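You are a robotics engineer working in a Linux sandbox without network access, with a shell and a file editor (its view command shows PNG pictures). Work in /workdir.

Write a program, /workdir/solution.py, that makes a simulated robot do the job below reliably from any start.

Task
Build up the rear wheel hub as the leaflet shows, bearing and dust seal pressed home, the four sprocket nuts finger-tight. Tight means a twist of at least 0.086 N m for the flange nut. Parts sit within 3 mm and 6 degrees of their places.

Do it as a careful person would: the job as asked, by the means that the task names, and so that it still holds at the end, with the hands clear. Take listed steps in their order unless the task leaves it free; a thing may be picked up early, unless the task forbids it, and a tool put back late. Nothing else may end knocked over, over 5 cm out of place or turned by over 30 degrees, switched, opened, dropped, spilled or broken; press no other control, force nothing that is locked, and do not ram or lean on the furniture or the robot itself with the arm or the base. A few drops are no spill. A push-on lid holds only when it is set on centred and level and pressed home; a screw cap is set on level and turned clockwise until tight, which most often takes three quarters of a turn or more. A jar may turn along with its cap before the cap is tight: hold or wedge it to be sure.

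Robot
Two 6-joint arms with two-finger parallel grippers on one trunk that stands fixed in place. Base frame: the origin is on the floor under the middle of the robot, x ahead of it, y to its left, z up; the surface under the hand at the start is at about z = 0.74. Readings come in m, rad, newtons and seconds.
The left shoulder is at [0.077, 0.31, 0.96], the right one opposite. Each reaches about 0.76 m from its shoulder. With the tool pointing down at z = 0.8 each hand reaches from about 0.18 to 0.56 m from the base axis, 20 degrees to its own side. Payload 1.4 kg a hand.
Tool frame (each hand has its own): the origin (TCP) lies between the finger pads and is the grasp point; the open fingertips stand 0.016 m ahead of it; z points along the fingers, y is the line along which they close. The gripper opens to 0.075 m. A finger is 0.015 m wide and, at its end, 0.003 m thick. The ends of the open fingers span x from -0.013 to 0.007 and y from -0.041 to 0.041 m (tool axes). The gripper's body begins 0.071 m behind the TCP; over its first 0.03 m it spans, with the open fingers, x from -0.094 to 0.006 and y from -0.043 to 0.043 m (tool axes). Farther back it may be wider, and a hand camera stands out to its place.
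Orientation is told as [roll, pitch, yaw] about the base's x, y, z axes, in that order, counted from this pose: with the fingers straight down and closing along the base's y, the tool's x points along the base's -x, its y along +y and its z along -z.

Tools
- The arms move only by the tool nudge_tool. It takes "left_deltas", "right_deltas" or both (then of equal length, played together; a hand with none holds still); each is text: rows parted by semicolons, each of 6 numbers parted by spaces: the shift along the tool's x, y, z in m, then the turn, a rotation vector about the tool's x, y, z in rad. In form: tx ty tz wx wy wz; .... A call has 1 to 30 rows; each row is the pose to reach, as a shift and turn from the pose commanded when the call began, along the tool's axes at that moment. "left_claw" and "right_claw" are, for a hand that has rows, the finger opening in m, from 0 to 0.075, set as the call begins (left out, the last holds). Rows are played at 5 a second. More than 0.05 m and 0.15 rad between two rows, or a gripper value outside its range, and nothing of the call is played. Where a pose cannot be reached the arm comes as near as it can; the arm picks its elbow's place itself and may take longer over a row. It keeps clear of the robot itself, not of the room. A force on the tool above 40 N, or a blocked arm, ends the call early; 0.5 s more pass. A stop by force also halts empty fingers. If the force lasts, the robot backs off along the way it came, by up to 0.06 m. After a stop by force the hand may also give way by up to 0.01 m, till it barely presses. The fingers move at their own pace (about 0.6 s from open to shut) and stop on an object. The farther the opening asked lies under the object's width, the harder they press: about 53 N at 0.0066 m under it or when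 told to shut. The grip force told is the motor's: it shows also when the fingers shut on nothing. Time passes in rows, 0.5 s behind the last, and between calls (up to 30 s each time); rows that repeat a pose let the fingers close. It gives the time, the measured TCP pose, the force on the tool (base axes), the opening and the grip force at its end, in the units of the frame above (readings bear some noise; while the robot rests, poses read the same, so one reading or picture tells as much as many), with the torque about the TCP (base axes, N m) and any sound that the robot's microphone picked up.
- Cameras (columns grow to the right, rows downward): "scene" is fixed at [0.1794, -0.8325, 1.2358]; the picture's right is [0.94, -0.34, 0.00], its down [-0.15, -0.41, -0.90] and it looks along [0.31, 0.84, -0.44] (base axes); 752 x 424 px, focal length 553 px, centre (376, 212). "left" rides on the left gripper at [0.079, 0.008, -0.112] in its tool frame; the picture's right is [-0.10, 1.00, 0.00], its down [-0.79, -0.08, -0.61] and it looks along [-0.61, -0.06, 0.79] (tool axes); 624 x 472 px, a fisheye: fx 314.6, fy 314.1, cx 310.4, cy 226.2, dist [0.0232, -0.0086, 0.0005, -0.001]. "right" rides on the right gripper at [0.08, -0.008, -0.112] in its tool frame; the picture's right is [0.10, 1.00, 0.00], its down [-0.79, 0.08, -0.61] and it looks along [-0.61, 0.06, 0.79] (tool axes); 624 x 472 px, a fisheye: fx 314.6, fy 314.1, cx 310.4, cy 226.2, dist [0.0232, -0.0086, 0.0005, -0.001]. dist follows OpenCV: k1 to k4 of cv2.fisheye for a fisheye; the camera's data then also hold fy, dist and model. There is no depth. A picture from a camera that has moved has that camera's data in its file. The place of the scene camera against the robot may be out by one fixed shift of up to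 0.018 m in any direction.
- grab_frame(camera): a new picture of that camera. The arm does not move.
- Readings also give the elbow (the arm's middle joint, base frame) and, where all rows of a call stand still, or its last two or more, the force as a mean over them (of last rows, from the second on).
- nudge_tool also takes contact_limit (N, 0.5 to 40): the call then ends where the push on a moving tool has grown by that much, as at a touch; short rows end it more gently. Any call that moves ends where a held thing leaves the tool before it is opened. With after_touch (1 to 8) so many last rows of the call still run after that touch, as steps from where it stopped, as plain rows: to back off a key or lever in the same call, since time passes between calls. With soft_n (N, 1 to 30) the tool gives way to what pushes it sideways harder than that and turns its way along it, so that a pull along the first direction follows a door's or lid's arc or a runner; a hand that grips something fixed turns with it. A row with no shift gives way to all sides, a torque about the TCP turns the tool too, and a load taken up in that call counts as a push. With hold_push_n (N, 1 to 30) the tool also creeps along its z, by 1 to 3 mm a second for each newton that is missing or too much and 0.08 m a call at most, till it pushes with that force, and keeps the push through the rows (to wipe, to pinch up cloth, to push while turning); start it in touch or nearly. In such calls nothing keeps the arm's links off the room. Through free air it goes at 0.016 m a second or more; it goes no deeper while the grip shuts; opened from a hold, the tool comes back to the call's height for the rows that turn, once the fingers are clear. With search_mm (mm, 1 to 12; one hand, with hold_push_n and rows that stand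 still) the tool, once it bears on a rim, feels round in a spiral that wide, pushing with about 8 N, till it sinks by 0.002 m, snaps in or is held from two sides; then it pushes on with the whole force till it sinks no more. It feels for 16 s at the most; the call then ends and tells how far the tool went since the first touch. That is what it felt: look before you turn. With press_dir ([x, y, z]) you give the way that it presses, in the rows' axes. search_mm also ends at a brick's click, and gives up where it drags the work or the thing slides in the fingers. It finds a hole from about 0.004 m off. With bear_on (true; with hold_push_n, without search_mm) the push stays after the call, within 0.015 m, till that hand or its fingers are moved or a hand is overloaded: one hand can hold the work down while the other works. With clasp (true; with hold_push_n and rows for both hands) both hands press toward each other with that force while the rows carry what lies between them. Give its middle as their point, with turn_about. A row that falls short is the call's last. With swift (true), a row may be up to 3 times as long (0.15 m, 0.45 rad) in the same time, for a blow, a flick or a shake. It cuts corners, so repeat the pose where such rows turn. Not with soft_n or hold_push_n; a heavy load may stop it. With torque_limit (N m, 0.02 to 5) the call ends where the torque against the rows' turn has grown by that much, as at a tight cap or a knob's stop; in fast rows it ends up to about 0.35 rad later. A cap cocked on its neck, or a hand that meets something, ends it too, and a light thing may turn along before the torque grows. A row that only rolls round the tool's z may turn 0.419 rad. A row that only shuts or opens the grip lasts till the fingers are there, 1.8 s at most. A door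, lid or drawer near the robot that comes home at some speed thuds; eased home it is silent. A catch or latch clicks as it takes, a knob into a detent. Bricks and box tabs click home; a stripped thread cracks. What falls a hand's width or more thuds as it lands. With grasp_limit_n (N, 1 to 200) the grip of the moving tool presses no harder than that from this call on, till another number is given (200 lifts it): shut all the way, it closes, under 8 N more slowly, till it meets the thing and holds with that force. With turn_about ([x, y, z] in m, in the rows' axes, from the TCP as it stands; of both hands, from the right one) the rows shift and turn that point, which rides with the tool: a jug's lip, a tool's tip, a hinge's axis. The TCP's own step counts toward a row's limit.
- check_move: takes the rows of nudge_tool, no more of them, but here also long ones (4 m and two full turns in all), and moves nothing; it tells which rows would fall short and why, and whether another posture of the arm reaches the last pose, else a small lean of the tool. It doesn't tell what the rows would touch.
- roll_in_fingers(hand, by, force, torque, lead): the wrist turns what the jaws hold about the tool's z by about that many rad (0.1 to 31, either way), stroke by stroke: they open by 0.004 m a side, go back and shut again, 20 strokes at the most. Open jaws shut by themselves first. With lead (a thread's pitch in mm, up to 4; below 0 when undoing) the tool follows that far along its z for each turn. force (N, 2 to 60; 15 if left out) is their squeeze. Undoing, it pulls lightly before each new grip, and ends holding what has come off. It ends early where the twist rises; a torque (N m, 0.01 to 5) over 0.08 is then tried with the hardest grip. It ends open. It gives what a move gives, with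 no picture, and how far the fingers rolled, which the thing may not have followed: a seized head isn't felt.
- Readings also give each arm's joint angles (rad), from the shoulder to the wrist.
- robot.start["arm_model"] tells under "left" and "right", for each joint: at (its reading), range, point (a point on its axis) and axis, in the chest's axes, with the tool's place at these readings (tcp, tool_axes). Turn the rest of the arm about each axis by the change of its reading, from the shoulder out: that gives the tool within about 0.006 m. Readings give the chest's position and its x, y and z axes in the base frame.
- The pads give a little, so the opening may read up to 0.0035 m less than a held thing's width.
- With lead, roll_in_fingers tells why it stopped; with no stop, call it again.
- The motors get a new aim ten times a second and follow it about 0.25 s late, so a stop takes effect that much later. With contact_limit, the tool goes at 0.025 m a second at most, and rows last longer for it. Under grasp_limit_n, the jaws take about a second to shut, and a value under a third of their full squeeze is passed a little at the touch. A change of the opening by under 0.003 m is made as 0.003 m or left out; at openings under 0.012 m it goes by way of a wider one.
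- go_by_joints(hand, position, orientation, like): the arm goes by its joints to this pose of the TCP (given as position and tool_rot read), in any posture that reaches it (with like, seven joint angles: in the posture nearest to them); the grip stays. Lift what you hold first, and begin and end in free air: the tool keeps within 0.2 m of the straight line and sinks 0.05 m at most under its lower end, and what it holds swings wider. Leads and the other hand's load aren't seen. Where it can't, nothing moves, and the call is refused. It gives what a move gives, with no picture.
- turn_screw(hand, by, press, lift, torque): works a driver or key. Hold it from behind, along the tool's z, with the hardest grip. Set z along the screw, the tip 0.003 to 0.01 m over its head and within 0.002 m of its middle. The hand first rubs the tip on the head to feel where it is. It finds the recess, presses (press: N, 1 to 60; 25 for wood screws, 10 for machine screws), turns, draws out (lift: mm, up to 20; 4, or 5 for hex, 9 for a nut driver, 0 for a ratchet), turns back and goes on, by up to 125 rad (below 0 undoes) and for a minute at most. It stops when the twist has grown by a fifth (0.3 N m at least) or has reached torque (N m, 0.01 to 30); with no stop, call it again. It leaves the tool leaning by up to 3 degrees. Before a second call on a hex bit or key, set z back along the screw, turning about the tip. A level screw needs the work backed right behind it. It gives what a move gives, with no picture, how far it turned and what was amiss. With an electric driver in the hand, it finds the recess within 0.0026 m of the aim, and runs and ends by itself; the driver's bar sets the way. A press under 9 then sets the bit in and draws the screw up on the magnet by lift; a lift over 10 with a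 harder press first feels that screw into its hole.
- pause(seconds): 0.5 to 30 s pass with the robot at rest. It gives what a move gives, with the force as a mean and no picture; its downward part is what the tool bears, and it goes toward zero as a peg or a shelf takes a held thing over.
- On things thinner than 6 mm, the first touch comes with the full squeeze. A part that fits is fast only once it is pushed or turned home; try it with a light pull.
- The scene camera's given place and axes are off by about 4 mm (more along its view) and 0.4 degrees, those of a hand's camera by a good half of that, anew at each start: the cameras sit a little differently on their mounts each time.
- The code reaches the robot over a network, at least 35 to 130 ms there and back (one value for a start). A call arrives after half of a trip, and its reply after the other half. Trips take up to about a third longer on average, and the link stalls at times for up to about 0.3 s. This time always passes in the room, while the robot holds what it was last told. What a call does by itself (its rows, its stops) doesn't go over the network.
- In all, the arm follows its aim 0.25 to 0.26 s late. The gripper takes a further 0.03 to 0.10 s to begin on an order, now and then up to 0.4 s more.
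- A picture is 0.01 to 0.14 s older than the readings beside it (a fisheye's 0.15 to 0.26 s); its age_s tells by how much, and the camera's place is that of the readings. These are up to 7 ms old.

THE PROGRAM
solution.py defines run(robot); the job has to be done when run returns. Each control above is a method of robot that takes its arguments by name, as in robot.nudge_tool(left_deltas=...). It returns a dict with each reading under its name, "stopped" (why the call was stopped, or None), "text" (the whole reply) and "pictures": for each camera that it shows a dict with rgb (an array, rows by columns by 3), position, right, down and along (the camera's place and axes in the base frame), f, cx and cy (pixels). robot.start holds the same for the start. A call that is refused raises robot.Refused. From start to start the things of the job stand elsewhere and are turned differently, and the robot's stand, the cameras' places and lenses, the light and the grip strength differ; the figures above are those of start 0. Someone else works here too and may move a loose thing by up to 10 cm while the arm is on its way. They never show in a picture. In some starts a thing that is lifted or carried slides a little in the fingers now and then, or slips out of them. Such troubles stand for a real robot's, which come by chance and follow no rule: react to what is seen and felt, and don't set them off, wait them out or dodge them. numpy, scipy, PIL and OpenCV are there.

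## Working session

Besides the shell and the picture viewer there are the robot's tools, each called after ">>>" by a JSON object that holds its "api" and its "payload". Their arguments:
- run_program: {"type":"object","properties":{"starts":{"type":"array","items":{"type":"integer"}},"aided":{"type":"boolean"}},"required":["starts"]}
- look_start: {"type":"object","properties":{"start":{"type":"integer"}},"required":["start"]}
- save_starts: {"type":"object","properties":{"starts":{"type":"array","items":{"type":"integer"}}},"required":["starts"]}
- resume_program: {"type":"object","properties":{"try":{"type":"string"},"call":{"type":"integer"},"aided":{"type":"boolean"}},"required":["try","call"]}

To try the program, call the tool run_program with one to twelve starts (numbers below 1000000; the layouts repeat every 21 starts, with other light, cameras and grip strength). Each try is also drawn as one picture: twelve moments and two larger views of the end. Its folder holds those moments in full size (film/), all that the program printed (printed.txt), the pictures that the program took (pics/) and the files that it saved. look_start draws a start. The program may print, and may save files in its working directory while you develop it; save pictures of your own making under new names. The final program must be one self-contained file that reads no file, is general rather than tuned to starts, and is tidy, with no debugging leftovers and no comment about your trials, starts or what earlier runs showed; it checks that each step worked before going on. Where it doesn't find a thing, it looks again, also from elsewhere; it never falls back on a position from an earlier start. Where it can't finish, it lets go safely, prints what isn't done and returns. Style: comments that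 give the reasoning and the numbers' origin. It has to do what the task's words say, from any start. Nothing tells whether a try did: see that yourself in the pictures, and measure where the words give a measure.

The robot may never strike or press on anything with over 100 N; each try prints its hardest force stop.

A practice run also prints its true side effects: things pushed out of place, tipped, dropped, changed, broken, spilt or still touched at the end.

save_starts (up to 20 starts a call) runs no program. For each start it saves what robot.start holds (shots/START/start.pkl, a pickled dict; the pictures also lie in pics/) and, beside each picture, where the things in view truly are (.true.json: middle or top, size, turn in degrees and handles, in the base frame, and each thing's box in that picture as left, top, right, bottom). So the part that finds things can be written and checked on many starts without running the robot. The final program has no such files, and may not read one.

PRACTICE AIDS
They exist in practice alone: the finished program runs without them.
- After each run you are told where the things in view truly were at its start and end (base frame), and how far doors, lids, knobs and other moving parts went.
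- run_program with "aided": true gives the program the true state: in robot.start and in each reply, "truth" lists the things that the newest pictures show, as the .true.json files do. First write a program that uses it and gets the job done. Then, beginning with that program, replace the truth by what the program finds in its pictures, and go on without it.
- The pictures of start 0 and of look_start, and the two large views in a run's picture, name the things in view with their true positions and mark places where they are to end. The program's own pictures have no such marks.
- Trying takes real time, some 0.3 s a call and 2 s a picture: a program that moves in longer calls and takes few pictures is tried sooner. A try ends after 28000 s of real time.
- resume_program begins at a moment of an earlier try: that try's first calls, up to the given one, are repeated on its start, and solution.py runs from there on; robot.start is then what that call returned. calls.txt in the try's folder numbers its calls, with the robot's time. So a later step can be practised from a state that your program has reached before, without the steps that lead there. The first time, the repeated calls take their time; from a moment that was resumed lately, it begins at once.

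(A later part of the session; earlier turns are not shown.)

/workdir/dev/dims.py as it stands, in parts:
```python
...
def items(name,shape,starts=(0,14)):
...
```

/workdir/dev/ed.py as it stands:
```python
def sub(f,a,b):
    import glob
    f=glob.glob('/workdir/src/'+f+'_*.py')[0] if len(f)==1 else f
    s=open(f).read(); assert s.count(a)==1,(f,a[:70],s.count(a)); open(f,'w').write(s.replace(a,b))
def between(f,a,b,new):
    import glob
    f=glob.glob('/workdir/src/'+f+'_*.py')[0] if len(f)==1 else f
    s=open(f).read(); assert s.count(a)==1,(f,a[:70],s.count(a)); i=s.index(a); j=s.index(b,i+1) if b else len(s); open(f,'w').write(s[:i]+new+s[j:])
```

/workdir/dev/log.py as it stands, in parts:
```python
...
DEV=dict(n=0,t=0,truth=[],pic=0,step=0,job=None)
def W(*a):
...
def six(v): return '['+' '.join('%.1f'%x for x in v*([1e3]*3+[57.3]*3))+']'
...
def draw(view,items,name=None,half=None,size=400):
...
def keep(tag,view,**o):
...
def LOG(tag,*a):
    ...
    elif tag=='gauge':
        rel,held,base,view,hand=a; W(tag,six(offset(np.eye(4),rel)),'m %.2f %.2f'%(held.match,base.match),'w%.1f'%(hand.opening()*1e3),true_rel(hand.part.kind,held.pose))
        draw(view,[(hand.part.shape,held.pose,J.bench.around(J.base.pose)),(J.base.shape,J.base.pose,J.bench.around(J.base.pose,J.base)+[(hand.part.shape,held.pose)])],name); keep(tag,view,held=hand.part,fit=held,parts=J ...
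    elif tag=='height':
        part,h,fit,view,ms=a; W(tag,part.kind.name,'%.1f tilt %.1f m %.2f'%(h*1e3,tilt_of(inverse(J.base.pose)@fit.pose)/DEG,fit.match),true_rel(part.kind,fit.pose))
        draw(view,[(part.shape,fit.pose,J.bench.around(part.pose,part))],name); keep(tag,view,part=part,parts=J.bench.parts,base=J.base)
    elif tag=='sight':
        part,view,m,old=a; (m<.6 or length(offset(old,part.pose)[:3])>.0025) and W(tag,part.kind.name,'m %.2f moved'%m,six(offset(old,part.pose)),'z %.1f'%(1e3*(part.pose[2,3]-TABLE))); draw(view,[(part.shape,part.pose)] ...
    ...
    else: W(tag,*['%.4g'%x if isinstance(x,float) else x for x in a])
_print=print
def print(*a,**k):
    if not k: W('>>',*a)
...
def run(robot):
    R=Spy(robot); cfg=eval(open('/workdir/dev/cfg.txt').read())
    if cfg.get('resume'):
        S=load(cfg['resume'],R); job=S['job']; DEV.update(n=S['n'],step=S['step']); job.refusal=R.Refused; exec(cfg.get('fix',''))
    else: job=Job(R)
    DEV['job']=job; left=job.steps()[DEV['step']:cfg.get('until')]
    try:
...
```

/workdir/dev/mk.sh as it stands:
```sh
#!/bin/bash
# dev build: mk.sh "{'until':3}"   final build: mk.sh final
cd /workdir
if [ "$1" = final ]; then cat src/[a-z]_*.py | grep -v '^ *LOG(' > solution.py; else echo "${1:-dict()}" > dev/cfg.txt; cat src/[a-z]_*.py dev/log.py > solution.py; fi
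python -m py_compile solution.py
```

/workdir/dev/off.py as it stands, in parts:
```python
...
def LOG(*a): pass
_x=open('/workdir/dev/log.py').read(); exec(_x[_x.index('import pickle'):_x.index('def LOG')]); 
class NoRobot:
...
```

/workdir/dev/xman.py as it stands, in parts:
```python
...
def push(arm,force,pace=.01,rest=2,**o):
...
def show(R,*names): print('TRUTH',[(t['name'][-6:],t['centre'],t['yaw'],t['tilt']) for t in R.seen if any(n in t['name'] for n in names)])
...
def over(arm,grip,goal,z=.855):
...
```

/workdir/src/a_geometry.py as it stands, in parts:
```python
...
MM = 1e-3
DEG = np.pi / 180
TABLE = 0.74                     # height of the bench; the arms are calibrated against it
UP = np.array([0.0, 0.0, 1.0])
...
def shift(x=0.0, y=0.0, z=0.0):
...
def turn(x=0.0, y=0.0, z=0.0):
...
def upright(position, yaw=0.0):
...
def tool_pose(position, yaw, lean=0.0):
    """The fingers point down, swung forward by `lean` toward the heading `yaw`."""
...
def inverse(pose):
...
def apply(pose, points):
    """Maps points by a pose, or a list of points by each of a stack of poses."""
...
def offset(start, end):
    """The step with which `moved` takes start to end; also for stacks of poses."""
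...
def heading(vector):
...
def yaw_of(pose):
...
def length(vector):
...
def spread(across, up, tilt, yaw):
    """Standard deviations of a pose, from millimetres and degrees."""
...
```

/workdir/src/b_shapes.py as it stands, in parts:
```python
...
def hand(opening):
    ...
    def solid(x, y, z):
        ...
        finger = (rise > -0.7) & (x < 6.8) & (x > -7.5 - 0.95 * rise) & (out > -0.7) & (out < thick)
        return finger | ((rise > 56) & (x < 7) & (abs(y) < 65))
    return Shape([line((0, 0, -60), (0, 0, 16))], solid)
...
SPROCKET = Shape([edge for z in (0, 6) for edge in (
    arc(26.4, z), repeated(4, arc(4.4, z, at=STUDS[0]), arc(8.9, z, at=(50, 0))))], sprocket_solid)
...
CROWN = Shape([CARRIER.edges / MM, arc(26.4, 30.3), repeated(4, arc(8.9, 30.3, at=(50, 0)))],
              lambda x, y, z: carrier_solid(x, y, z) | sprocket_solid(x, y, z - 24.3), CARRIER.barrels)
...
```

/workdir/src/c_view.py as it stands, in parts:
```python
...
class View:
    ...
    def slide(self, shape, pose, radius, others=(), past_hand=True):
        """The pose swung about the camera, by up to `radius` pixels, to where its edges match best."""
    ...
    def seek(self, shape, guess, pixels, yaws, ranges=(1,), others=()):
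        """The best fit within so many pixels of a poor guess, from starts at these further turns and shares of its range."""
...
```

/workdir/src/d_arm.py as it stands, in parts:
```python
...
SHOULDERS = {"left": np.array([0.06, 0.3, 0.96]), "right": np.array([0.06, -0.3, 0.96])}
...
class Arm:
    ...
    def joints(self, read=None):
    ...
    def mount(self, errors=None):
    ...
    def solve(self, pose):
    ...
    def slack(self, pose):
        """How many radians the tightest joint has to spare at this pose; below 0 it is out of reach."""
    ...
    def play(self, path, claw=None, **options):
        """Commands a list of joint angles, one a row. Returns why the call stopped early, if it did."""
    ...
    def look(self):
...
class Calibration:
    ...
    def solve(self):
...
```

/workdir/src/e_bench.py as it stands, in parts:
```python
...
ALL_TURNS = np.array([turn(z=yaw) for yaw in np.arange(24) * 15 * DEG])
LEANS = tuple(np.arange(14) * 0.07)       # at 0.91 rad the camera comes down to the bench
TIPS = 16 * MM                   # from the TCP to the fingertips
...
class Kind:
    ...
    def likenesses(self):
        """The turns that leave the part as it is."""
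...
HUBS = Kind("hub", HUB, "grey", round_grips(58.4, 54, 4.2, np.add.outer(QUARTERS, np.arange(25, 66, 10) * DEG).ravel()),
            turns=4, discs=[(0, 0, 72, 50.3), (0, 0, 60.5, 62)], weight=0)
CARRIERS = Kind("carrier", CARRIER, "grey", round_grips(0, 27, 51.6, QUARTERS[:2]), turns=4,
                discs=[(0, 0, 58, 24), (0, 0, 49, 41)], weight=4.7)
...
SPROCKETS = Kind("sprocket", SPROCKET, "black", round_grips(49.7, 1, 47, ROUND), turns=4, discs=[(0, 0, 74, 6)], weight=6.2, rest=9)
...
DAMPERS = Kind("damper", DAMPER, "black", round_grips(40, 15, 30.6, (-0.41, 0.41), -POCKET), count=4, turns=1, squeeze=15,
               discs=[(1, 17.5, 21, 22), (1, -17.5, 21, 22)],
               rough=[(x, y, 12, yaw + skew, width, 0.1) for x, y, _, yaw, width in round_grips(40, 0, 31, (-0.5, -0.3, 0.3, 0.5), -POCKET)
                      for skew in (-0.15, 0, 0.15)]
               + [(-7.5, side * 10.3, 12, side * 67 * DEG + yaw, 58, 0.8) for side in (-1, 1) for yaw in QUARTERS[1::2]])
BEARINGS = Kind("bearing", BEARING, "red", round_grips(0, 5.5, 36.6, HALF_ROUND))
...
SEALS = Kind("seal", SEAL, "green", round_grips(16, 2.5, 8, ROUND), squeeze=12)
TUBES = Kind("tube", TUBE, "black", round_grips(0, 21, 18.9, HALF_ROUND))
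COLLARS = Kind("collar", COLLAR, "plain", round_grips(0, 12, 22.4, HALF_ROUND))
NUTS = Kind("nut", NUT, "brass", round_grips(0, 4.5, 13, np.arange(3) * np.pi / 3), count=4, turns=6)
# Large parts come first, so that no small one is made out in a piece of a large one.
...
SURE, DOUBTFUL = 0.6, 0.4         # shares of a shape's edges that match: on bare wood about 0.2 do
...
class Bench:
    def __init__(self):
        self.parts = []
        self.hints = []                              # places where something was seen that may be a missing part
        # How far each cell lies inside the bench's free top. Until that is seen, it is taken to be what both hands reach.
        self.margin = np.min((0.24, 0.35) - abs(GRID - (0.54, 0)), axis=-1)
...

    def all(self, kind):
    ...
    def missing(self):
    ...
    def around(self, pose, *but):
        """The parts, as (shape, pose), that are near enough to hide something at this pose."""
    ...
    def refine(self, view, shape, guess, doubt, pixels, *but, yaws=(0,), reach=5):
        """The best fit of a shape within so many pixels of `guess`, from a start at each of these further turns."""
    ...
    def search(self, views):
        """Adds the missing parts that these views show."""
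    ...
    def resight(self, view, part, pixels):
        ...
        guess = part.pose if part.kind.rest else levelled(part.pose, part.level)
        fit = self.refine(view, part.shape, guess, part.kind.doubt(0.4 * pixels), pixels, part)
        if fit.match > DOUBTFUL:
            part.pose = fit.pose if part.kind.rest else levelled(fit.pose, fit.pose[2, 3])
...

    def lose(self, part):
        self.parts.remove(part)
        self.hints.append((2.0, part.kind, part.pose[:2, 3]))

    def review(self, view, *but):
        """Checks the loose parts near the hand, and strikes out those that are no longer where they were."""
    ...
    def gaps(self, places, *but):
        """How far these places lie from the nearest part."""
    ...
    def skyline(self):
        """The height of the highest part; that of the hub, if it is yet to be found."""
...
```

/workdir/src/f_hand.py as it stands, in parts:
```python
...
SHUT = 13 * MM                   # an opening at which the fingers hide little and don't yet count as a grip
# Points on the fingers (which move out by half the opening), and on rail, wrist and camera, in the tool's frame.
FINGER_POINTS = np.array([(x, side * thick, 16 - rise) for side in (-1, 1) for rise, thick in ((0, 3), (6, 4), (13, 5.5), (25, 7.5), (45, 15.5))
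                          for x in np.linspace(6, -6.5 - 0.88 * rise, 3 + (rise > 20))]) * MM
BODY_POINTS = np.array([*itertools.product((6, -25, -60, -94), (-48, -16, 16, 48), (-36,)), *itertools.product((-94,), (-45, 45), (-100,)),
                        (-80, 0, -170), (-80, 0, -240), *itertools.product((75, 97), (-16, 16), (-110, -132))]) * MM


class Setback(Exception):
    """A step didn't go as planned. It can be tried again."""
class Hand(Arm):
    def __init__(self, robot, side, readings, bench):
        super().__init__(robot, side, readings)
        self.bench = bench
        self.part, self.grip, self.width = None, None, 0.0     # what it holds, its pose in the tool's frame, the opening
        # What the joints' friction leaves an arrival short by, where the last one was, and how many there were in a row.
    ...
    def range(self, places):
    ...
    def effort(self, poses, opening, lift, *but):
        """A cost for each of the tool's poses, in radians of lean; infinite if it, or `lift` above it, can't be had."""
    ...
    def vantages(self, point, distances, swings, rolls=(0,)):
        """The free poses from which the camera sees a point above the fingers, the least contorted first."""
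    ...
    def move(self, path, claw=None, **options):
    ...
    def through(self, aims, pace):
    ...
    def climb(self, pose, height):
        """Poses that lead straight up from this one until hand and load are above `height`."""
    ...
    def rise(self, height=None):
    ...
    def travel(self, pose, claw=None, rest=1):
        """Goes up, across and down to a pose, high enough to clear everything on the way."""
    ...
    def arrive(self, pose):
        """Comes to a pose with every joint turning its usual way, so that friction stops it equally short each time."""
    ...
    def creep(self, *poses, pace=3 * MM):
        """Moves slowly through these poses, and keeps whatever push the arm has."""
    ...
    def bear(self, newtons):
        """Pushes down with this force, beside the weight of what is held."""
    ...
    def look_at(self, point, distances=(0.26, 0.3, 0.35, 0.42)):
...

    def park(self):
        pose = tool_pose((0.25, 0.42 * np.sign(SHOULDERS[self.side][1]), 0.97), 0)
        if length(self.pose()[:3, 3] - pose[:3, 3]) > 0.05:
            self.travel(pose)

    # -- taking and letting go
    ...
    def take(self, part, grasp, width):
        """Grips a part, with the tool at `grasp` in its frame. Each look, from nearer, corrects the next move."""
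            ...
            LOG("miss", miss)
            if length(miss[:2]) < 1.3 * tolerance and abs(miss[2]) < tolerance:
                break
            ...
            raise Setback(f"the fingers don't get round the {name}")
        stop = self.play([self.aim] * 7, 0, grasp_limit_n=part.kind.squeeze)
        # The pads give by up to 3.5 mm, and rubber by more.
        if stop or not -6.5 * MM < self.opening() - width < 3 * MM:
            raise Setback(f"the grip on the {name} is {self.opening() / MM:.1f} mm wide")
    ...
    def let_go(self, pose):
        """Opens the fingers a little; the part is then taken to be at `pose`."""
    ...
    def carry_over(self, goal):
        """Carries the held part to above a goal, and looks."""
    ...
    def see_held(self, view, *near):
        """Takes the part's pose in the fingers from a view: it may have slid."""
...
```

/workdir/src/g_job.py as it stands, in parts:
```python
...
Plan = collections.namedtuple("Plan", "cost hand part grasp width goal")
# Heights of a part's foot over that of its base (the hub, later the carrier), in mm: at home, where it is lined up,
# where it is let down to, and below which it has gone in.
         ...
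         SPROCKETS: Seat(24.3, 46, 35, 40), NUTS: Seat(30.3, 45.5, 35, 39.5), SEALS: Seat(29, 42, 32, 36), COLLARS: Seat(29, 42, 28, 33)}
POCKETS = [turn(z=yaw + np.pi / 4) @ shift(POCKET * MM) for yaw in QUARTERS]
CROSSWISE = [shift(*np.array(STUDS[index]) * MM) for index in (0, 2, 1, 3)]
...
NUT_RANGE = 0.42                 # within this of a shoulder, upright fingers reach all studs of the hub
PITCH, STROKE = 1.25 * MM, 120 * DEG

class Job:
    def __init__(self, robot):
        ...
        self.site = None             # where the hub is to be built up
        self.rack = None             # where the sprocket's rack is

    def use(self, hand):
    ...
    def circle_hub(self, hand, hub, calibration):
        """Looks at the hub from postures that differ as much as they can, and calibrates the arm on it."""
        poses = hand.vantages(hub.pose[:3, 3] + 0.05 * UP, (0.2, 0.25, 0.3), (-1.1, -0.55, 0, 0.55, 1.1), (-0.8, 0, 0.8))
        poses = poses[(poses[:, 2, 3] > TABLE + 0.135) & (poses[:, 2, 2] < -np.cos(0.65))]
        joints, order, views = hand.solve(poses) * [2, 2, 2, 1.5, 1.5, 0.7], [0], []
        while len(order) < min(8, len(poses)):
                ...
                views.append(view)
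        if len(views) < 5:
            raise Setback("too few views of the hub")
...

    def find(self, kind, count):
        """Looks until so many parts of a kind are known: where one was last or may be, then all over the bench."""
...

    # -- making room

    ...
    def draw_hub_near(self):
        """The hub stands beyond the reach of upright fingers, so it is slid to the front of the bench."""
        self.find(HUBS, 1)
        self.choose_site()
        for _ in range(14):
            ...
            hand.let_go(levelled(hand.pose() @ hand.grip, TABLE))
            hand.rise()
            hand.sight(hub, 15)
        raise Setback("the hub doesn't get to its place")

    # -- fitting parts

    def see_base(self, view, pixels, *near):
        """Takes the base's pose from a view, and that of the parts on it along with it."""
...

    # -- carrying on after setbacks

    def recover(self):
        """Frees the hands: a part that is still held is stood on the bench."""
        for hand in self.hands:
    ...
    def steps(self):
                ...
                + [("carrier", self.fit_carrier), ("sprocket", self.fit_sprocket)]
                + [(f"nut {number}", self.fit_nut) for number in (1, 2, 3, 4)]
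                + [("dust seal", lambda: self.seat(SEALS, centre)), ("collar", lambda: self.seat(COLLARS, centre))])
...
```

```bash
cd /workdir/runs; grep -B4 -A1 "grip on the nut" 034_start10/log.txt 034_start11/log.txt | cut -c1-260; grep -B8 "get round the damper" 033_start1/log.txt | cut -c1-150; awk '/CHECKPOINT 10/{p=1} /CHECKPOINT 11/{p=0} p' 033_start1/log.txt | cut -c1-130 | head -60
```

```text
034_start10/log.txt-#265 t445   truth held [([0.531, 0.109, 0.825], 1)] [536.0 115.9 813.3]
034_start10/log.txt-#281 t471 sight nut m 0.59 moved [0.1 -0.1 0.7 0.0 0.0 0.2] z 0.7
034_start10/log.txt-#283 t473 miss [1.4 0.5 0.2 -0.2 0.2 -1.4]
034_start10/log.txt-#284 t475   said: stopped in row 1 (right hand): the force on the tool passed its limit at 40 N (the readings are from after the stop); the commanded pose is now the measured one
034_start10/log.txt:#284 t475 >> Setback 9 the grip on the nut is 11.9 mm wide dt 0.0 
034_start10/log.txt-#295 t489 miss [-0.6 -0.4 0.1 0.0 -0.0 0.0]
--
034_start11/log.txt-#167 t282 LIFT 5 damper
034_start11/log.txt-#171 t287   truth held [([0.404, -0.047, 0.824], 1)] [406.6 -45.7 812.5]
034_start11/log.txt-#188 t308 miss [0.5 -0.3 0.9 -0.1 -0.1 1.0]
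034_start11/log.txt-#189 t310   said: stopped in row 1 (right hand): the force on the tool passed its limit at 40 N (the readings are from after the stop); the commanded pose is now the measured one
034_start11/log.txt:#189 t310 >> Setback 5 the grip on the nut is 12.0 mm wide dt 0.0 
034_start11/log.txt-#197 t324 sight collar m 0.10 moved [0.0 0.0 -0.2 0.0 0.0 0.0] z -0.2
#218 t340 tips 61.12
#220 t342 >> Done: damper 2
#220 t342 CHECKPOINT 6
#221 t343 fetch damper left lean 0.00 cost 0.32 [563.8 218.8] -> [396.2 5.0]
#229 t354 miss [-0.8 1.6 -1.4 0.2 0.5 -0.0]
#231 t356 miss [-2.3 0.6 -6.2 0.5 0.5 -0.2]
#233 t358 miss [-0.2 -0.2 -2.2 0.1 0.2 -0.1]
#235 t360 miss [-0.5 0.6 -3.0 0.2 0.3 -0.1]
#235 t360 >> Setback: the fingers don't get round the damper
#381 t563 CHECKPOINT 10
#382 t564 fetch nut right lean 0.07 cost 0.19 [394.1 -346.3] -> [399.5 9.9]
#386 t571 sight nut m 0.81 moved [3.4 -0.3 0.0 0.0 0.0 5.1] z 0.0
#386 t571 sight nut m 0.83 moved [3.3 -1.1 0.1 0.0 0.0 -5.0] z 0.1
#390 t575 miss [0.7 0.7 0.6 0.3 -0.1 1.0]
#392 t577 grip w11.8 m 0.74 off [0.1 -0.1 0.7 0.2 -0.1 -0.3]
#396 t586 gauge [-0.7 2.4 55.4 0.4 1.0 0.1] m 0.83 0.61 w11.8 TRUE-est [-2.0 1.6 -2.8] h12
#398 t588 gauge [-0.9 1.1 46.7 -0.1 -0.1 -0.2] m 0.75 0.62 w11.8 TRUE-est [-1.9 1.4 -2.9] h12
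#400 t590 gauge [-0.9 0.2 45.2 0.0 0.0 0.1] m 0.76 0.63 w11.8 TRUE-est [-1.6 1.9 -2.6] h12
#402 t592 gauge [-0.9 0.8 43.2 0.0 -0.1 -0.4] m 0.77 0.64 w11.8 TRUE-est [-2.1 2.2 -3.5] h13
#404 t594 gauge [-1.2 -0.1 46.2 -0.1 -0.1 -0.1] m 0.75 0.64 w11.8 TRUE-est [-1.9 1.8 -3.4] h13
#406 t596 gauge [0.1 0.4 43.8 0.1 -0.2 0.2] m 0.78 0.64 w11.8 TRUE-est [-1.7 1.1 -3.0] h12
#409 t599 gauge [-1.0 0.2 40.0 -0.0 -0.8 0.4] m 0.80 0.65 w11.8 TRUE-est [-1.0 1.4 -2.2] h13
#412 t603 gauge [-1.0 0.2 40.0 -0.1 -1.0 0.5] m 0.80 0.66 w11.8 TRUE-est [-0.9 1.3 -2.2] h13
#415 t607 gauge [-1.0 0.2 39.9 -0.3 -0.9 0.7] m 0.82 0.66 w11.8 TRUE-est [-1.0 1.3 -2.1] h13
#417 t610 gauge [-0.5 0.8 41.0 0.5 -0.7 -0.7] m 0.68 0.69 w11.8 TRUE-est [1.0 1.1 -2.2] h13
#419 t612 gauge [-0.1 0.1 45.4 0.1 -0.1 0.2] m 0.76 0.71 w11.8 TRUE-est [0.8 1.3 -1.5] h13
#422 t615 gauge [-0.9 0.5 40.0 -0.1 0.4 -0.2] m 0.76 0.69 w11.8 TRUE-est [-0.6 1.4 -2.1] h13
#425 t619 gauge [-1.0 0.5 40.2 -0.2 0.6 -0.4] m 0.80 0.67 w11.8 TRUE-est [-0.8 1.5 -1.3] h12
#428 t623 gauge [-1.0 0.4 40.0 -0.2 0.5 -0.4] m 0.80 0.66 w11.8 TRUE-est [-0.8 1.4 -2.2] h13
#430 t626 gauge [-0.8 0.4 45.9 -0.0 -0.8 -0.4] m 0.67 0.73 w11.8 TRUE-est [-0.2 1.0 -2.0] h13
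#432 t628 gauge [-0.8 -0.4 47.5 -0.3 0.1 0.4] m 0.69 0.74 w11.8 TRUE-est [0.1 1.4 -1.6] h13
#434 t630 gauge [-0.1 1.3 42.7 0.2 0.0 -0.2] m 0.66 0.75 w11.8 TRUE-est [-0.0 0.9 -1.8] h13
#436 t632 gauge [-0.4 0.4 44.2 0.3 0.1 -0.1] m 0.69 0.72 w11.8 TRUE-est [0.1 1.6 -2.3] h13
#439 t635 gauge [-0.8 0.4 39.7 0.1 -0.0 -0.2] m 0.80 0.75 w11.8 TRUE-est [-0.1 0.7 -0.7] h12
#442 t639 gauge [-0.7 0.4 39.7 0.0 -0.1 -0.4] m 0.82 0.76 w11.8 TRUE-est [-0.1 0.7 -1.7] h13
#445 t643 gauge [-0.7 0.4 39.6 -0.0 -0.0 -0.3] m 0.82 0.76 w11.8 TRUE-est [-0.1 0.8 -0.7] h12
#447 t646 gauge [0.6 1.7 42.4 0.3 -0.1 -0.0] m 0.70 0.75 w11.8 TRUE-est [-0.2 1.7 -1.4] h12
#449 t648 gauge [0.2 -2.1 51.2 -0.6 -0.3 -0.0] m 0.68 0.76 w11.8 TRUE-est [-0.3 1.3 -2.2] h13
#451 t650 gauge [0.0 0.4 45.0 -0.0 0.1 0.0] m 0.70 0.74 w11.8 TRUE-est [0.4 1.2 -1.1] h12
#454 t653 gauge [-1.1 0.3 40.0 -0.2 0.7 -0.2] m 0.81 0.68 w11.8 TRUE-est [-0.5 1.1 -1.1] h12
#457 t657 gauge [-1.1 0.3 40.1 -0.4 0.7 -0.1] m 0.82 0.67 w11.8 TRUE-est [-0.6 1.1 -1.1] h12
#460 t661 gauge [0.4 -0.1 38.4 -0.6 0.3 0.7] m 0.86 0.74 w11.8 TRUE-est [-0.1 -0.3 0.7] h12
#463 t670 height nut 8.5 tilt 1.9 m 0.78 TRUE-est [0.2 -0.1 -0.8] h12
#463 t670 stroke 0 0.008548 [0.4 -3.6 -4.4 -0.8 0.5 -0.6]
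#465 t680 stroke 1 0.008131 [1.1 -1.7 -1.2 -0.4 0.0 -0.3]
#467 t690 stroke 2 0.007715 [-0.4 -2.8 -3.1 -0.6 0.3 -0.5]
#470 t700 height nut 6.9 tilt 1.6 m 0.82 TRUE-est [-0.1 -0.4 -0.4] h12
#470 t700 stroke 3 0.006861 [-0.0 -4.8 -3.3 -0.9 0.4 -1.5]
#472 t711 stroke 4 0.006444 [-0.3 -3.1 -3.2 -0.5 0.5 -0.5]
#474 t721 stroke 5 0.006027 [-0.1 -3.0 -3.6 -0.9 0.4 -0.6]
#477 t731 height nut 5.4 tilt 1.3 m 0.81 TRUE-est [0.4 0.4 0.1] h12
#477 t731 stroke 6 0.005387 [1.0 -2.3 -3.8 -0.4 0.4 -1.0]
#479 t741 stroke 7 0.004971 [0.2 -2.1 -3.6 -0.6 0.1 -0.5]
#481 t751 stroke 8 0.004554 [-0.1 -3.0 -2.7 -0.6 0.2 -0.6]
#484 t761 height nut 4.5 tilt 2.2 m 0.80 TRUE-est [1.4 0.4 -1.0] h12
#484 t761 stroke 9 0.004524 [0.5 -2.7 -3.3 -0.6 0.1 -0.6]
#486 t771 stroke 10 0.004108 [0.6 -1.9 -3.5 -0.4 0.3 -0.2]
#488 t781 stroke 11 0.003691 [0.6 -1.9 -3.5 -0.5 0.2 -0.4]
#491 t791 height nut 2.9 tilt 1.5 m 0.77 TRUE-est [1.3 0.4 -0.5] h12
#491 t791 stroke 12 0.002948 [-0.5 -1.8 -3.4 -0.5 0.4 -0.3]
#493 t801 stroke 13 0.002531 [0.3 -2.8 -3.0 -0.7 0.3 -0.4]
#495 t811 stroke 14 0.002115 [-0.2 -3.3 -3.1 -0.8 0.5 -0.6]
#498 t821 height nut 1.7 tilt 1.6 m 0.76 TRUE-est [0.5 0.3 -0.2] h12
#498 t821 stroke 15 0.001741 [1.7 -2.4 -3.6 -0.3 0.2 -0.8]
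#500 t832 stroke 16 0.001324 [-0.1 -2.2 -3.5 -0.7 0.5 -0.5]
#502 t841 stroke 17 0.0009077 [0.1 -3.0 -3.0 -0.7 0.2 -0.6]
#503 t843   said: stopped in row 6 (right hand): the torque grew by the amount asked; the commanded pose is now the measured one
#504 t844 lag 0.025 0.01781 0.11
#505 t845 lag 0.05 0.02962 0.15
```

```bash
cd /workdir; cp -r src src_ctx5; cat > /tmp/e1.py <<'EOF'
import sys; sys.path.insert(0,'/workdir/dev')
from ed import *
sub('b','return finger | ((rise > 56) & (x < 7) & (abs(y) < 65))','return finger | ((rise > 74) & (x < 7) & (abs(y) < 65))')
between('f','# Points on the fingers','class Setback','''# Points on the fingers (which move out by half the opening), and on rail, wrist and camera, in the tool's frame.
FINGER_POINTS = np.array([(x, side * thick, 16 - rise) for side in (-1, 1) for rise, thick in ((0, 3), (6, 4), (13, 5.5), (25, 7.5), (45, 15.5), (62, 22))
                          for x in np.linspace(6, -6.5 - 0.88 * rise, 3 + (rise > 20))]) * MM
BODY_POINTS = np.array([*itertools.product((6, -25, -60, -94), (-54, -18, 18, 54), (-68,)), *itertools.product((-94,), (-45, 45), (-100,)),
                        (-80, 0, -170), (-80, 0, -240), *itertools.product((75, 97), (-16, 16), (-110, -132))]) * MM


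''')
# bench: lost parts
sub('e','''        self.hints = []                              # places where something was seen that may be a missing part
''','''        self.lost = []                               # kinds and last places of parts that have yet to be looked for
        self.hints = []                              # places where something was seen that may be a missing part
''')
sub('e','''        self.hints.append((2.0, part.kind, part.pose[:2, 3]))''','''        self.lost.append((part.kind, part.pose[:2, 3]))''')
sub('e','''        fit = self.refine(view, part.shape, guess, part.kind.doubt(0.4 * pixels), pixels, part)
''','''        # A nut's flats show only from close by.
        yaws = np.array([0, -20, 20]) * DEG if part.kind is NUTS and pixels > 5 else [0]
        fit = self.refine(view, part.shape, guess, part.kind.doubt(0.4 * pixels), pixels, part, yaws=yaws)
''')
sub('e','count=4, turns=6)','count=4, turns=6, squeeze=30)')
sub('f','''        stop = self.play([self.aim] * 7, 0, grasp_limit_n=part.kind.squeeze)
        # The pads give by up to 3.5 mm, and rubber by more.
        if stop or not -6.5 * MM < self.opening() - width < 3 * MM:''','''        # The jolt of the jaws on a hard part can read as a force that stops the call.
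        if self.play([self.aim] * 7, 0, grasp_limit_n=part.kind.squeeze):
            self.move([self.aim] * 5, 0)
        # The pads give by up to 3.5 mm, and rubber by more.
        if not -6.5 * MM < self.opening() - width < 3 * MM:''')
sub('f','''            if length(miss[:2]) < 1.3 * tolerance and abs(miss[2]) < tolerance:''','''            if length(miss[:2]) < 1.3 * tolerance and abs(miss[2]) < tolerance * (1 + (part.shape.height > 0.02) / 2):''')

between('g','# Heights of a part','POCKETS =','''# Heights of a part's foot over that of its base (the hub, later the carrier), in mm: at home, resting on the rim of its
# hole, where it is let down to, and below which it has gone in. Small parts first feel for the rim, `aside` from the hole.
Seat = collections.namedtuple("Seat", "home rim low inside aside")
SEATS = {TUBES: Seat(15, 49.7, 42, 46.5, 5), BEARINGS: Seat(50, 61.5, 56, 60.4, 5), DAMPERS: Seat(38, 62, 46, 56, 0),
         CARRIERS: Seat(45.5, 61.5, 45, 50, 0), SPROCKETS: Seat(24.3, 41, 38, 39.7, 0), NUTS: Seat(30.3, 41, 37, 39.9, 6.5),
         SEALS: Seat(29, 37.5, 32, 36, 0), COLLARS: Seat(29, 36, 29, 33, 5)}
HOVER = 4.5                      # how many mm over the rim a part is lined up
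# A hole takes a part from 1.5 mm off. If the pictures mislead by more, landing at these shifts makes up for it.
DITHER = np.array([(0, 0), (0, 0), (1.3, 0), (-1.3, 0), (0, 1.3), (0, -1.3)]) * MM
''')
sub('g','''        self.rack = None             # where the sprocket's rack is
''','''        self.base_yaw = 0.0          # its turn as last seen with nothing in the way
        self.rack = None             # where the sprocket's rack is
        self.pending = None          # a part that has been put in but may not be home yet, and its place
''')
sub('g','''        poses = hand.vantages(hub.pose[:3, 3] + 0.05 * UP, (0.2, 0.25, 0.3), (-1.1, -0.55, 0, 0.55, 1.1), (-0.8, 0, 0.8))
        poses = poses[(poses[:, 2, 3] > TABLE + 0.135) & (poses[:, 2, 2] < -np.cos(0.65))]
''','''        for farthest, lean in ((0.3, 0.65), (0.35, 0.75), (0.45, 0.85)):
            poses = hand.vantages(hub.pose[:3, 3] + 0.05 * UP, np.arange(0.2, farthest + 0.01, 0.05), (-1.1, -0.55, 0, 0.55, 1.1), (-0.8, 0, 0.8))
            poses = poses[(poses[:, 2, 3] > TABLE + 0.135) & (poses[:, 2, 2] < -np.cos(lean))]
            if len(poses) > 15:
                break
''')
sub('g','if len(views) < 5:','if len(views) < 3:')
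between('g','    def find(self, kind, count):','    # -- making room','''    def look_for(self, kind, count, last=None, looks=30):
        """Looks until so many parts of a kind are known: where one was last or may be, then ever farther away."""
        anywhere = [np.array([x, y]) for x in (0.4, 0.55, 0.7) for y in np.arange(-0.6, 0.55, 0.16)]
        anywhere.sort(key=lambda place: -self.bench.gaps(place) if last is None else length(place - last))
        views, seen = [], []
        while len(self.bench.all(kind)) < count:
            hints = [place for _, which, place in sorted(self.bench.hints, key=lambda hint: -hint[0])
                     if which is kind and (last is None or length(place - last) < 0.2)]
            places = [place for place in [last] + hints + anywhere if place is not None and all(length(place - done) > 0.04 for done in seen)]
            if not places or len(seen) == looks:
                return False
            seen.append(places[0])
            try:
                views.append(self.use(self.nearest_hand(places[0])).look_at((*places[0], TABLE)))
            except Setback as setback:
                print("Setback:", setback)
                continue
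            self.bench.review(views[-1])
            self.bench.search(views[-3:])
            LOG("find", kind.name, places[0], [kind.name for kind in self.bench.missing()])
        return True

    def find(self, kind):
        """The parts of a kind that are still to be fitted; at least one."""
        if not self.look_for(kind, sum(part.fitted for part in self.bench.all(kind)) + 1):
            raise Setback(f"no {kind.name} is to be found")
        return [part for part in self.bench.all(kind) if not part.fitted]

''')
sub('g','''        self.find(HUBS, 1)
        self.choose_site()''','''        self.base, = self.find(HUBS)
        self.choose_site()''')
between('g','    # -- fitting parts','    # -- carrying on after setbacks','''    # -- putting parts in

    def fitted(self):
        return [part for part in self.bench.parts if part.fitted]

    def see_base(self, view, pixels, *held):
        """Takes the base's pose from a view, and that of the parts on it along with it."""
        base = self.base
        others = [other for other in self.bench.around(base.pose, base) if other[0] is not SPROCKET or base.shape is not CROWN] + list(held)
        # A held part hides the studs or ribs that tell the turn.
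        guess = upright((*base.pose[:2, 3], base.level), self.base_yaw if held else yaw_of(base.pose))
        doubt = spread(3, 2, 0.6, 0.5 if held else 3)
        fit = max((view.fit(base.shape, start, doubt, others, reach=5) for start in (guess, view.slide(base.shape, guess, pixels, others))),
                  key=lambda fit: fit.match)
        if fit.match < DOUBTFUL + 0.1 and not held:
            fit = max(fit, view.seek(base.shape, guess, 130, np.arange(-40, 45, 10) * DEG, (0.9, 1, 1.1), others), key=lambda fit: fit.match)
        LOG("base", view, fit, others, held)
        if fit.match < DOUBTFUL:
            raise Setback("the hub isn't where it was")
        self.base_yaw = self.base_yaw if held else yaw_of(fit.pose)
        change = fit.pose @ inverse(base.pose)
        for part in self.fitted():
            part.pose = change @ part.pose
        return fit

    def visit(self, hand, pose, opening):
        """Looks at the base from above this pose of the tool in its frame. The two arms see it some millimetres apart."""
        pose = self.use(hand).climb(self.base.pose @ pose, self.bench.skyline() + 0.02)[-1]
        hand.travel(pose, opening, rest=4)
        view = hand.look()
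        self.see_base(view, 25)
        return view

    def fetch(self, kind, places, hands, leans):
        """Takes a part that can go to one of these places on the base. Returns the hand, and the place as the part will have it."""
        hover = shift(z=(SEATS[kind].rim + HOVER) * MM)
        spins = ALL_TURNS if kind is NUTS else kind.likenesses()

        def onward(part, starts):
            return self.plans(hands, part, starts, np.concatenate([self.base.pose @ place @ hover @ spins for place in places]), leans=leans)

        for _ in range(5):
            loose = self.find(kind)
            plan = min((onward(part, part.pose[None])[0] for part in loose), key=lambda plan: plan.cost)
            if plan.cost < 1.0:
                LOG("fetch", plan)
                goal = inverse(self.base.pose) @ plan.goal
                self.visit(plan.hand, goal @ plan.grasp, SHUT)
                plan.hand.take(plan.part, plan.grasp, plan.width)
                return plan.hand, goal @ inverse(hover)
            self.set_aside(min(loose, key=lambda part: length(part.pose[:2, 3] - self.site)), onward)
        raise Setback(f"no way to bring the {kind.name}")

    def gauge(self, hand, place, pixels=5, view=None):
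        """From one view: the held part's shift and turn from its place."""
        view = view or hand.look()
        held = hand.see_held(view, *self.bench.around(self.base.pose))
        base = self.see_base(view, pixels, (hand.part.shape, held.pose))
        miss = offset(np.eye(4), inverse(self.base.pose @ place) @ held.pose)
        LOG("gauge", miss, held, base, view, hand)
        return miss

    def land(self, hand, place, height, low):
        """Lets the held part down from one height over its place to another, and has it bear lightly on what it meets."""
        hand.creep(shift(z=low - height) @ hand.pose())
        hand.bear(2.5)
        return self.gauge(hand, place)

    def touch_off(self, hand, place):
        """A picture gives a small part's direction well and its range poorly. Resting it on the rim, whose height is known, mends that."""
        seat = SEATS[hand.part.kind]
        hand.arrive(self.base.pose @ place @ shift(z=(seat.rim + HOVER + 2) * MM) @ inverse(hand.grip) @ shift(y=seat.aside * MM))
        miss = self.land(hand, place, self.gauge(hand, place)[2], (seat.rim - 3) * MM)
        excess, ray = miss[2] - seat.rim * MM, hand.grip[:3, 3] - hand.mount()[:3, 3]
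        LOG("touch", excess / MM)
        if abs(excess) < 5 * MM and abs(length(miss[:2]) - seat.aside * MM) < 3.5 * MM:
            hand.grip = shift(*ray * excess / -(hand.pose()[2, :3] @ ray)) @ hand.grip

    def line_up(self, hand, place):
        """Brings the held part over a place. Friction scatters the arrivals by a millimetre, so it takes a few."""
        kind = hand.part.kind
        hover, keyed = (SEATS[kind].rim + HOVER) * MM, kind.turns and kind is not NUTS
        for tolerance in np.array([0.6, 0.7, 0.8, 1.0, 1.2, 1.5, 2, 3]) * MM:
            hand.arrive(self.base.pose @ place @ shift(z=hover) @ inverse(hand.grip))
            miss = self.gauge(hand, place)
            if length(miss[:2]) + keyed * abs(miss[5]) * 0.02 < tolerance and abs(miss[2] - hover) < 3 * MM:
                return miss
        raise Setback(f"the {kind.name} doesn't line up")

    def put_in(self, hand, place):
        """Lets the held part down into its place, and lets go of it once it is seen to have gone in."""
        kind, seat = hand.part.kind, SEATS[hand.part.kind]
        for each in self.hands:
            each.snapped = False
        self.gauge(hand, place, 25, hand.carry_over(self.base.pose @ place @ shift(z=(seat.rim + HOVER) * MM)))
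        if seat.aside:
            self.touch_off(hand, place)
        drift = np.zeros(2)
        for dither in DITHER:
            target = place @ shift(*dither - drift)
            above = self.line_up(hand, target)
            below = self.land(hand, target, above[2], seat.low * MM)
            if below[2] < seat.inside * MM and length(below[:2] + dither - drift) < 4 * MM:
                part = hand.let_go(self.base.pose @ place @ shift(z=seat.home * MM))
                part.fitted, self.pending = True, (part, place)
                return hand.rise()
            # The soft arm slips sideways as it lands, and does so alike the next time.
            drift += 0.7 * (np.clip(below[:2] - above[:2], -2.5 * MM, 2.5 * MM) - drift)
        raise Setback(f"the {kind.name} doesn't go in")

    # -- getting parts home

    def height_of(self, view):
        """How far above home the part that was last put in sits; None, if it doesn't show."""
        part, place = self.pending
        home, others = self.base.pose @ place @ shift(z=SEATS[part.kind].home * MM), self.bench.around(part.pose, part)
        yaws, doubt = (NUTS.yaws(), spread(0.4, 2, 1.5, 10)) if part.kind is NUTS else ([0], spread(0.4, 2, 1.5, 1))
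        fits = [view.fit(part.shape, home @ upright((0, 0, lift * MM), yaw), doubt, others)
                for lift in np.arange(0, SEATS[part.kind].rim - SEATS[part.kind].home + 2, 2.5) for yaw in yaws]
        fit = max(fits, key=lambda fit: fit.match)
        height = (inverse(home) @ fit.pose)[2, 3]
        LOG("height", part, height, fit, view)
        if fit.match > DOUBTFUL:
            part.pose = fit.pose
            return height
        return None

    def check(self, hand, pose):
        """The height of the part that was last put in, seen from above this pose of the tool; if need be from other sides."""
        for roll in (0, 0.7, -0.7):
            if roll == 0 or hand.slack(self.base.pose @ shift(z=0.03) @ pose @ turn(z=roll)) > 0.05:
                height = self.height_of(self.visit(hand, pose @ turn(z=roll), SHUT))
                if height is not None:
                    return height
        (part, _), self.pending = self.pending, None
        self.bench.lose(part)
        raise Setback(f"the {part.kind.name} isn't in its place")

    def pressing(self, top, opening, spins):
        """The hand and the pose of its tool, in the base's frame, that set the fingertips most upright on this point of it."""
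        poses = np.array([top @ spin @ tool_pose((0, 0, 0), 0, lean) @ shift(z=-TIPS) for lean in LEANS[:7] for spin in spins])
        costs = np.array([hand.effort(shift(z=0.02) @ self.base.pose @ poses, opening, 0.015, *self.fitted()) + 3 * length(poses[:, :2, 2])
                          + 0.3 * hand.parked() for hand in self.hands])
        if np.isinf(costs.min()):
            raise Setback("no way to press")
        side, best = np.unravel_index(costs.argmin(), costs.shape)
        return self.hands[side], poses[best]

    def press(self, hand, pose, opening, forces):
        """Presses with the tool at this pose on the base, harder and harder until it snaps. Returns how far above it the tool stays."""
        hand.travel(shift(z=0.015) @ self.base.pose @ pose, opening, rest=0)
        hand.arrive(shift(z=8 * MM) @ self.base.pose @ pose)
        hand.creep(shift(z=-2 * MM) @ self.base.pose @ pose)
        for force in forces:
            stop = hand.bear(force)
            LOG("press", force, hand.snapped, offset(self.base.pose @ pose, hand.pose()))
            if stop or hand.snapped:
                break
        hand.bear(2)
        view = hand.look()
        self.see_base(view, 10)
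        height = apply(inverse(self.base.pose) @ view.tool, (0, 0, TIPS))[2] - apply(pose, (0, 0, TIPS))[2]
        LOG("tips", height / MM)
        hand.bear(0)
        hand.rise()
        return height

    def seat(self, kind, places):
        """Puts a part of this kind into one of these places, and sees that it is home."""
        if not self.pending:
            self.put_in(*self.fetch(kind, places, self.hands, LEANS[:{SPROCKETS: 10, SEALS: 4}.get(kind, 6)]))
        part, place = self.pending
        opening, forces = PRESSES[kind]
        top = place @ shift(z=SEATS[kind].home * MM + part.shape.height)
        hand, pose = self.pressing(top, opening, ALL_TURNS[::12] if kind is DAMPERS else ALL_TURNS)
        for attempt in range(4):
            if kind is DAMPERS:
                # Black in a dark pocket shows its height poorly, and it often hangs on a rib: it is pushed down and felt for.
                self.visit(hand, pose, SHUT)
                home = self.press(hand, pose, opening, np.multiply(forces, 1 + attempt / 2)) < 2.5 * MM
            else:
                # A push fit stands only 1 mm proud before it is pressed: its snap tells, or else the hardest push.
                height = self.check(hand, pose)
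                home = height < 3 * MM and (kind not in (BEARINGS, SEALS) or attempt > 1 or any(each.snapped for each in self.hands))
                if not home and attempt < 3:
                    self.press(hand, shift(z=height) @ pose, opening, forces)
            if home:
                self.pending = None
                return part
        part.fitted, part.level, self.pending = False, part.pose[2, 3], None
        raise Setback(f"the {kind.name} doesn't sit right, and has to come out again")

    def fit_damper(self):
        filled = [part.pose[:2, 3] for part in self.bench.all(DAMPERS) if part.fitted]
        self.seat(DAMPERS, [place for place in POCKETS if all(length((self.base.pose @ place)[:2, 3] - at) > 0.02 for at in filled)])

    def fit_carrier(self):
        self.base = self.seat(CARRIERS, [np.eye(4)])
        self.base.level = TABLE + SEATS[CARRIERS].home * MM

    def fit_sprocket(self):
        self.seat(SPROCKETS, [np.eye(4)])
        self.base.shape = CROWN

    def fit_nut(self, stud):
        """Sets a nut on a stud and runs it down, a third of a turn a stroke."""
        hand, at, home = self.nearest_hand(self.site), (self.base.pose @ stud)[:3, 3], SEATS[NUTS].home * MM
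        # A stroke is centred on the middle of the wrist's roll. There the arm reaches least far, and may need a little lean.
        ahead = heading(at - SHOULDERS[hand.side])
        lean = next((lean for lean in LEANS[:3] if hand.slack(tool_pose(at + 0.075 * UP, ahead, lean)) > 0.1), LEANS[3])
        start = stud @ turn(z=ahead + STROKE / 2 - yaw_of(self.base.pose))
        if not self.pending:
            self.fetch(NUTS, [stud], [hand], (lean,))
            self.put_in(hand, start @ turn(z=-heading(-inverse(hand.grip)[:3, 0])))
        grasp = tool_pose((0, 0, home + 5.5 * MM), 0, lean) @ shift(z=-TIPS)

        def swept(share):
            """The tool's pose when so much of a stroke is done."""
            return self.base.pose @ start @ upright((0, 0, max(height - share * PITCH / 3, 0)), -share * STROKE) @ grasp

        height = self.check(hand, start @ grasp)
        hand.travel(shift(z=0.02) @ swept(0), NUT_CLAW, rest=0)
        hand.arrive(swept(0))
        trim = np.zeros(3)
        for count in range(1, 31):
            tight = self.twist(hand, swept)
            if not 9.5 * MM < hand.opening() < 18 * MM:
                raise Setback("the fingers miss the nut")
            if tight:
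                hand.move([hand.aim] * 4, NUT_CLAW)
                hand.rise()
                if self.check(hand, start @ grasp) > 3.5 * MM:
                    raise Setback("the nut is tight before it is down")
                self.pending = None
                return
            height -= PITCH / 3
            back = [hand.solve(shift(*trim * min(2 - 2 * share, 1)) @ swept(share)) for share in np.r_[np.linspace(1, 0, 17)[1:], 0]]
            hand.move([hand.aim] * 2 + hand.through(back, 0.02), NUT_CLAW)
            # Friction and sag leave the way back some millimetres short, alike each time.
            trim = np.clip(trim + 0.5 * offset(hand.pose(), swept(0))[:3], -5 * MM, 5 * MM)
            LOG("stroke", count, height, offset(swept(0), hand.pose()))
            if count % 3 == 0:
                view = hand.look()
                self.see_base(view, 15)
                height = self.height_of(view) or height
        raise Setback("the nut doesn't run down")

    @staticmethod
    def twist(hand, swept):
        """One stroke with the fingers shut. Returns whether the nut has become tight."""
        shares = np.r_[np.linspace(0, 1, 17)[1:], 1]
        path = [hand.aim] * 3 + hand.through([hand.solve(swept(share)) for share in shares], 0.02)
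        while hand.play(path, 0, torque_limit=0.15):
            # The roll joint gives 0.1 rad per N m and has 0.1 N m of friction: a lag of 0.033 rad is a twist of over 0.2 N m.
            here = hand.pose()
            for angle in np.arange(1, 13) * 0.025:
                hand.move([hand.solve(here @ turn(z=angle))] * 2, 0)
                LOG("lag", angle, (hand.aim - hand.joints())[5], hand.readings[hand.side + "_wrist_torque"][2])
                if (hand.aim - hand.joints())[5] > 0.033:
                    return True
            done = offset(hand.pose(), swept(0))[5] / STROKE
            path = hand.through([hand.solve(swept(share)) for share in shares if share > done], 0.02)
        return False

''')
sub('g','PITCH, STROKE = 1.25 * MM, 120 * DEG','''PITCH, STROKE, NUT_CLAW = 1.25 * MM, 120 * DEG, 22 * MM
# How far apart the fingertips stand to press on a part, and the forces that they try. Above 40 N the robot stops.
PRESSES = {TUBES: (0.012, (3, 6)), BEARINGS: (0.027, (4, 10, 16, 22, 28, 34, 38)), DAMPERS: (0.03, (3, 6)), CARRIERS: (0.042, (4, 10, 16)),
           SPROCKETS: (0.06, (3, 6)), SEALS: (0.028, (4, 10, 16, 22, 28, 34, 38)), COLLARS: (0.014, (3, 8, 14))}''')
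sub('g','''            hand.rise()

    def persevere''','''            hand.rise()
        # A part that lies where it isn't known might be knocked over.
        while self.bench.lost:
            kind, place = self.bench.lost.pop()
            self.look_for(kind, min(len(self.bench.all(kind)) + 1, kind.count), place, 6)

    def persevere''')
sub('g','''        """Frees the hands: a part that is still held is stood on the bench."""''','''        """Frees the hands (a part that is still held is stood on the bench), and looks for what got lost."""''')
sub('g','''+ [(f"nut {number}", self.fit_nut) for number in (1, 2, 3, 4)]''','''+ [(f"nut {number}", functools.partial(self.fit_nut, stud)) for number, stud in enumerate(CROSSWISE, 1)]''')
sub('f','''    def park(self):
        pose = tool_pose((0.25, 0.42 * np.sign(SHOULDERS[self.side][1]), 0.97), 0)
        if length(self.pose()[:3, 3] - pose[:3, 3]) > 0.05:
            self.travel(pose)
''','''    def parked(self):
        return length(self.pose()[:3, 3] - self.berth[:3, 3]) < 0.05

    def park(self):
        if not self.parked():
            self.travel(self.berth)
''')
sub('f','''        self.bench = bench
''','''        self.bench, self.berth = bench, tool_pose((0.25, 0.42 * np.sign(SHOULDERS[side][1]), 0.97), 0)
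''')
L='/workdir/dev/log.py'
sub(L,"W(tag,six(offset(np.eye(4),rel)),","W(tag,six(rel),")
sub(L,"part,h,fit,view,ms=a;","part,h,fit,view=a;")
sub(L,"    elif tag=='sight':","""    elif tag=='base':
        view,fit,others,held=a; d=offset(J.base.pose,fit.pose)
        if fit.match<.5 or (not held and (length(d[:3])>.004 or abs(d[5])>.02)): W('  base m %.2f'%fit.match,six(d)); draw(view,[(J.base.shape,fit.pose,others)],name); keep(tag,view,parts=J.bench.parts,base=J.base,others=others)
    elif tag=='sight':""")
sub(L,"exec(cfg.get('fix',''))","upgrade(job); exec(cfg.get('fix',''))")
sub(L,"job.refusal=R.Refused\n    else: job=Job(R)\n    DEV['job']=job; g=","job.refusal=R.Refused; upgrade(job)\n    else: job=Job(R)\n    DEV['job']=job; g=")
sub(L,"_print=print\n","""def upgrade(job):
    fresh=Job(job.hands[0].robot)
    for o,f in [(job,fresh),(job.bench,fresh.bench),*zip(job.hands,fresh.hands)]:
        for k,v in f.__dict__.items(): o.__dict__.setdefault(k,v)
_print=print
""")
sub(L,"DEV['job']=job; left=job.steps()[DEV['step']:cfg.get('until')]","DEV['job']=job; left=[s for s in job.steps()[DEV['step']:cfg.get('until')] if s[0] not in cfg.get('skip',())]")
EOF
python /tmp/e1.py && dev/mk.sh "dict()" && grep -n "^def upgrade" -A5 dev/log.py; grep -n "CHECKPOINT" runs/033_start{1,4}/log.txt | tr '\n' ' '
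```

```text
89:def upgrade(job):
90-    fresh=Job(job.hands[0].robot)
91-    for o,f in [(job,fresh),(job.bench,fresh.bench),*zip(job.hands,fresh.hands)]:
92-        for k,v in f.__dict__.items(): o.__dict__.setdefault(k,v)
93-_print=print
94-def print(*a,**k):
runs/033_start1/log.txt:20:#57 t105 CHECKPOINT 1 runs/033_start1/log.txt:28:#74 t152 CHECKPOINT 2 runs/033_start1/log.txt:49:#103 t191 CHECKPOINT 3 runs/033_start1/log.txt:70:#148 t244 CHECKPOINT 4 runs/033_start1/log.txt:83:#184 t294 CHECKPOINT 5 runs/033_start1/log.txt:96:#220 t342 CHECKPOINT 6 runs/033_start1/log.txt:113:#267 t403 CHECKPOINT 7 runs/033_start1/log.txt:130:#320 t482 CHECKPOINT 8 runs/033_start1/log.txt:146:#356 t532 CHECKPOINT 9 runs/033_start1/log.txt:157:#381 t563 CHECKPOINT 10 runs/033_start1/log.txt:220:#510 t850 CHECKPOINT 11 runs/033_start1/log.txt:260:#582 t1069 CHECKPOINT 12 runs/033_start4/log.txt:20:#57 t110 CHECKPOINT 1 runs/033_start4/log.txt:26:#73 t163 CHECKPOINT 2 runs/033_start4/log.txt:45:#119 t221 CHECKPOINT 3 runs/033_start4/log.txt:70:#178 t307 CHECKPOINT 4 runs/033_start4/log.txt:88:#231 t384 CHECKPOINT 5 runs/033_start4/log.txt:114:#296 t480 CHECKPOINT 6 runs/033_start4/log.txt:130:#349 t562 CHECKPOINT 7 runs/033_start4/log.txt:152:#416 t659 CHECKPOINT 8 runs/033_start4/log.txt:161:#439 t686 CHECKPOINT 9 runs/033_start4/log.txt:191:#513 t780 CHECKPOINT 10 runs/033_start4/log.txt:232:#589 t1013 CHECKPOINT 11 runs/033_start4/log.txt:275:#670 t1250 CHECKPOINT 12 
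```

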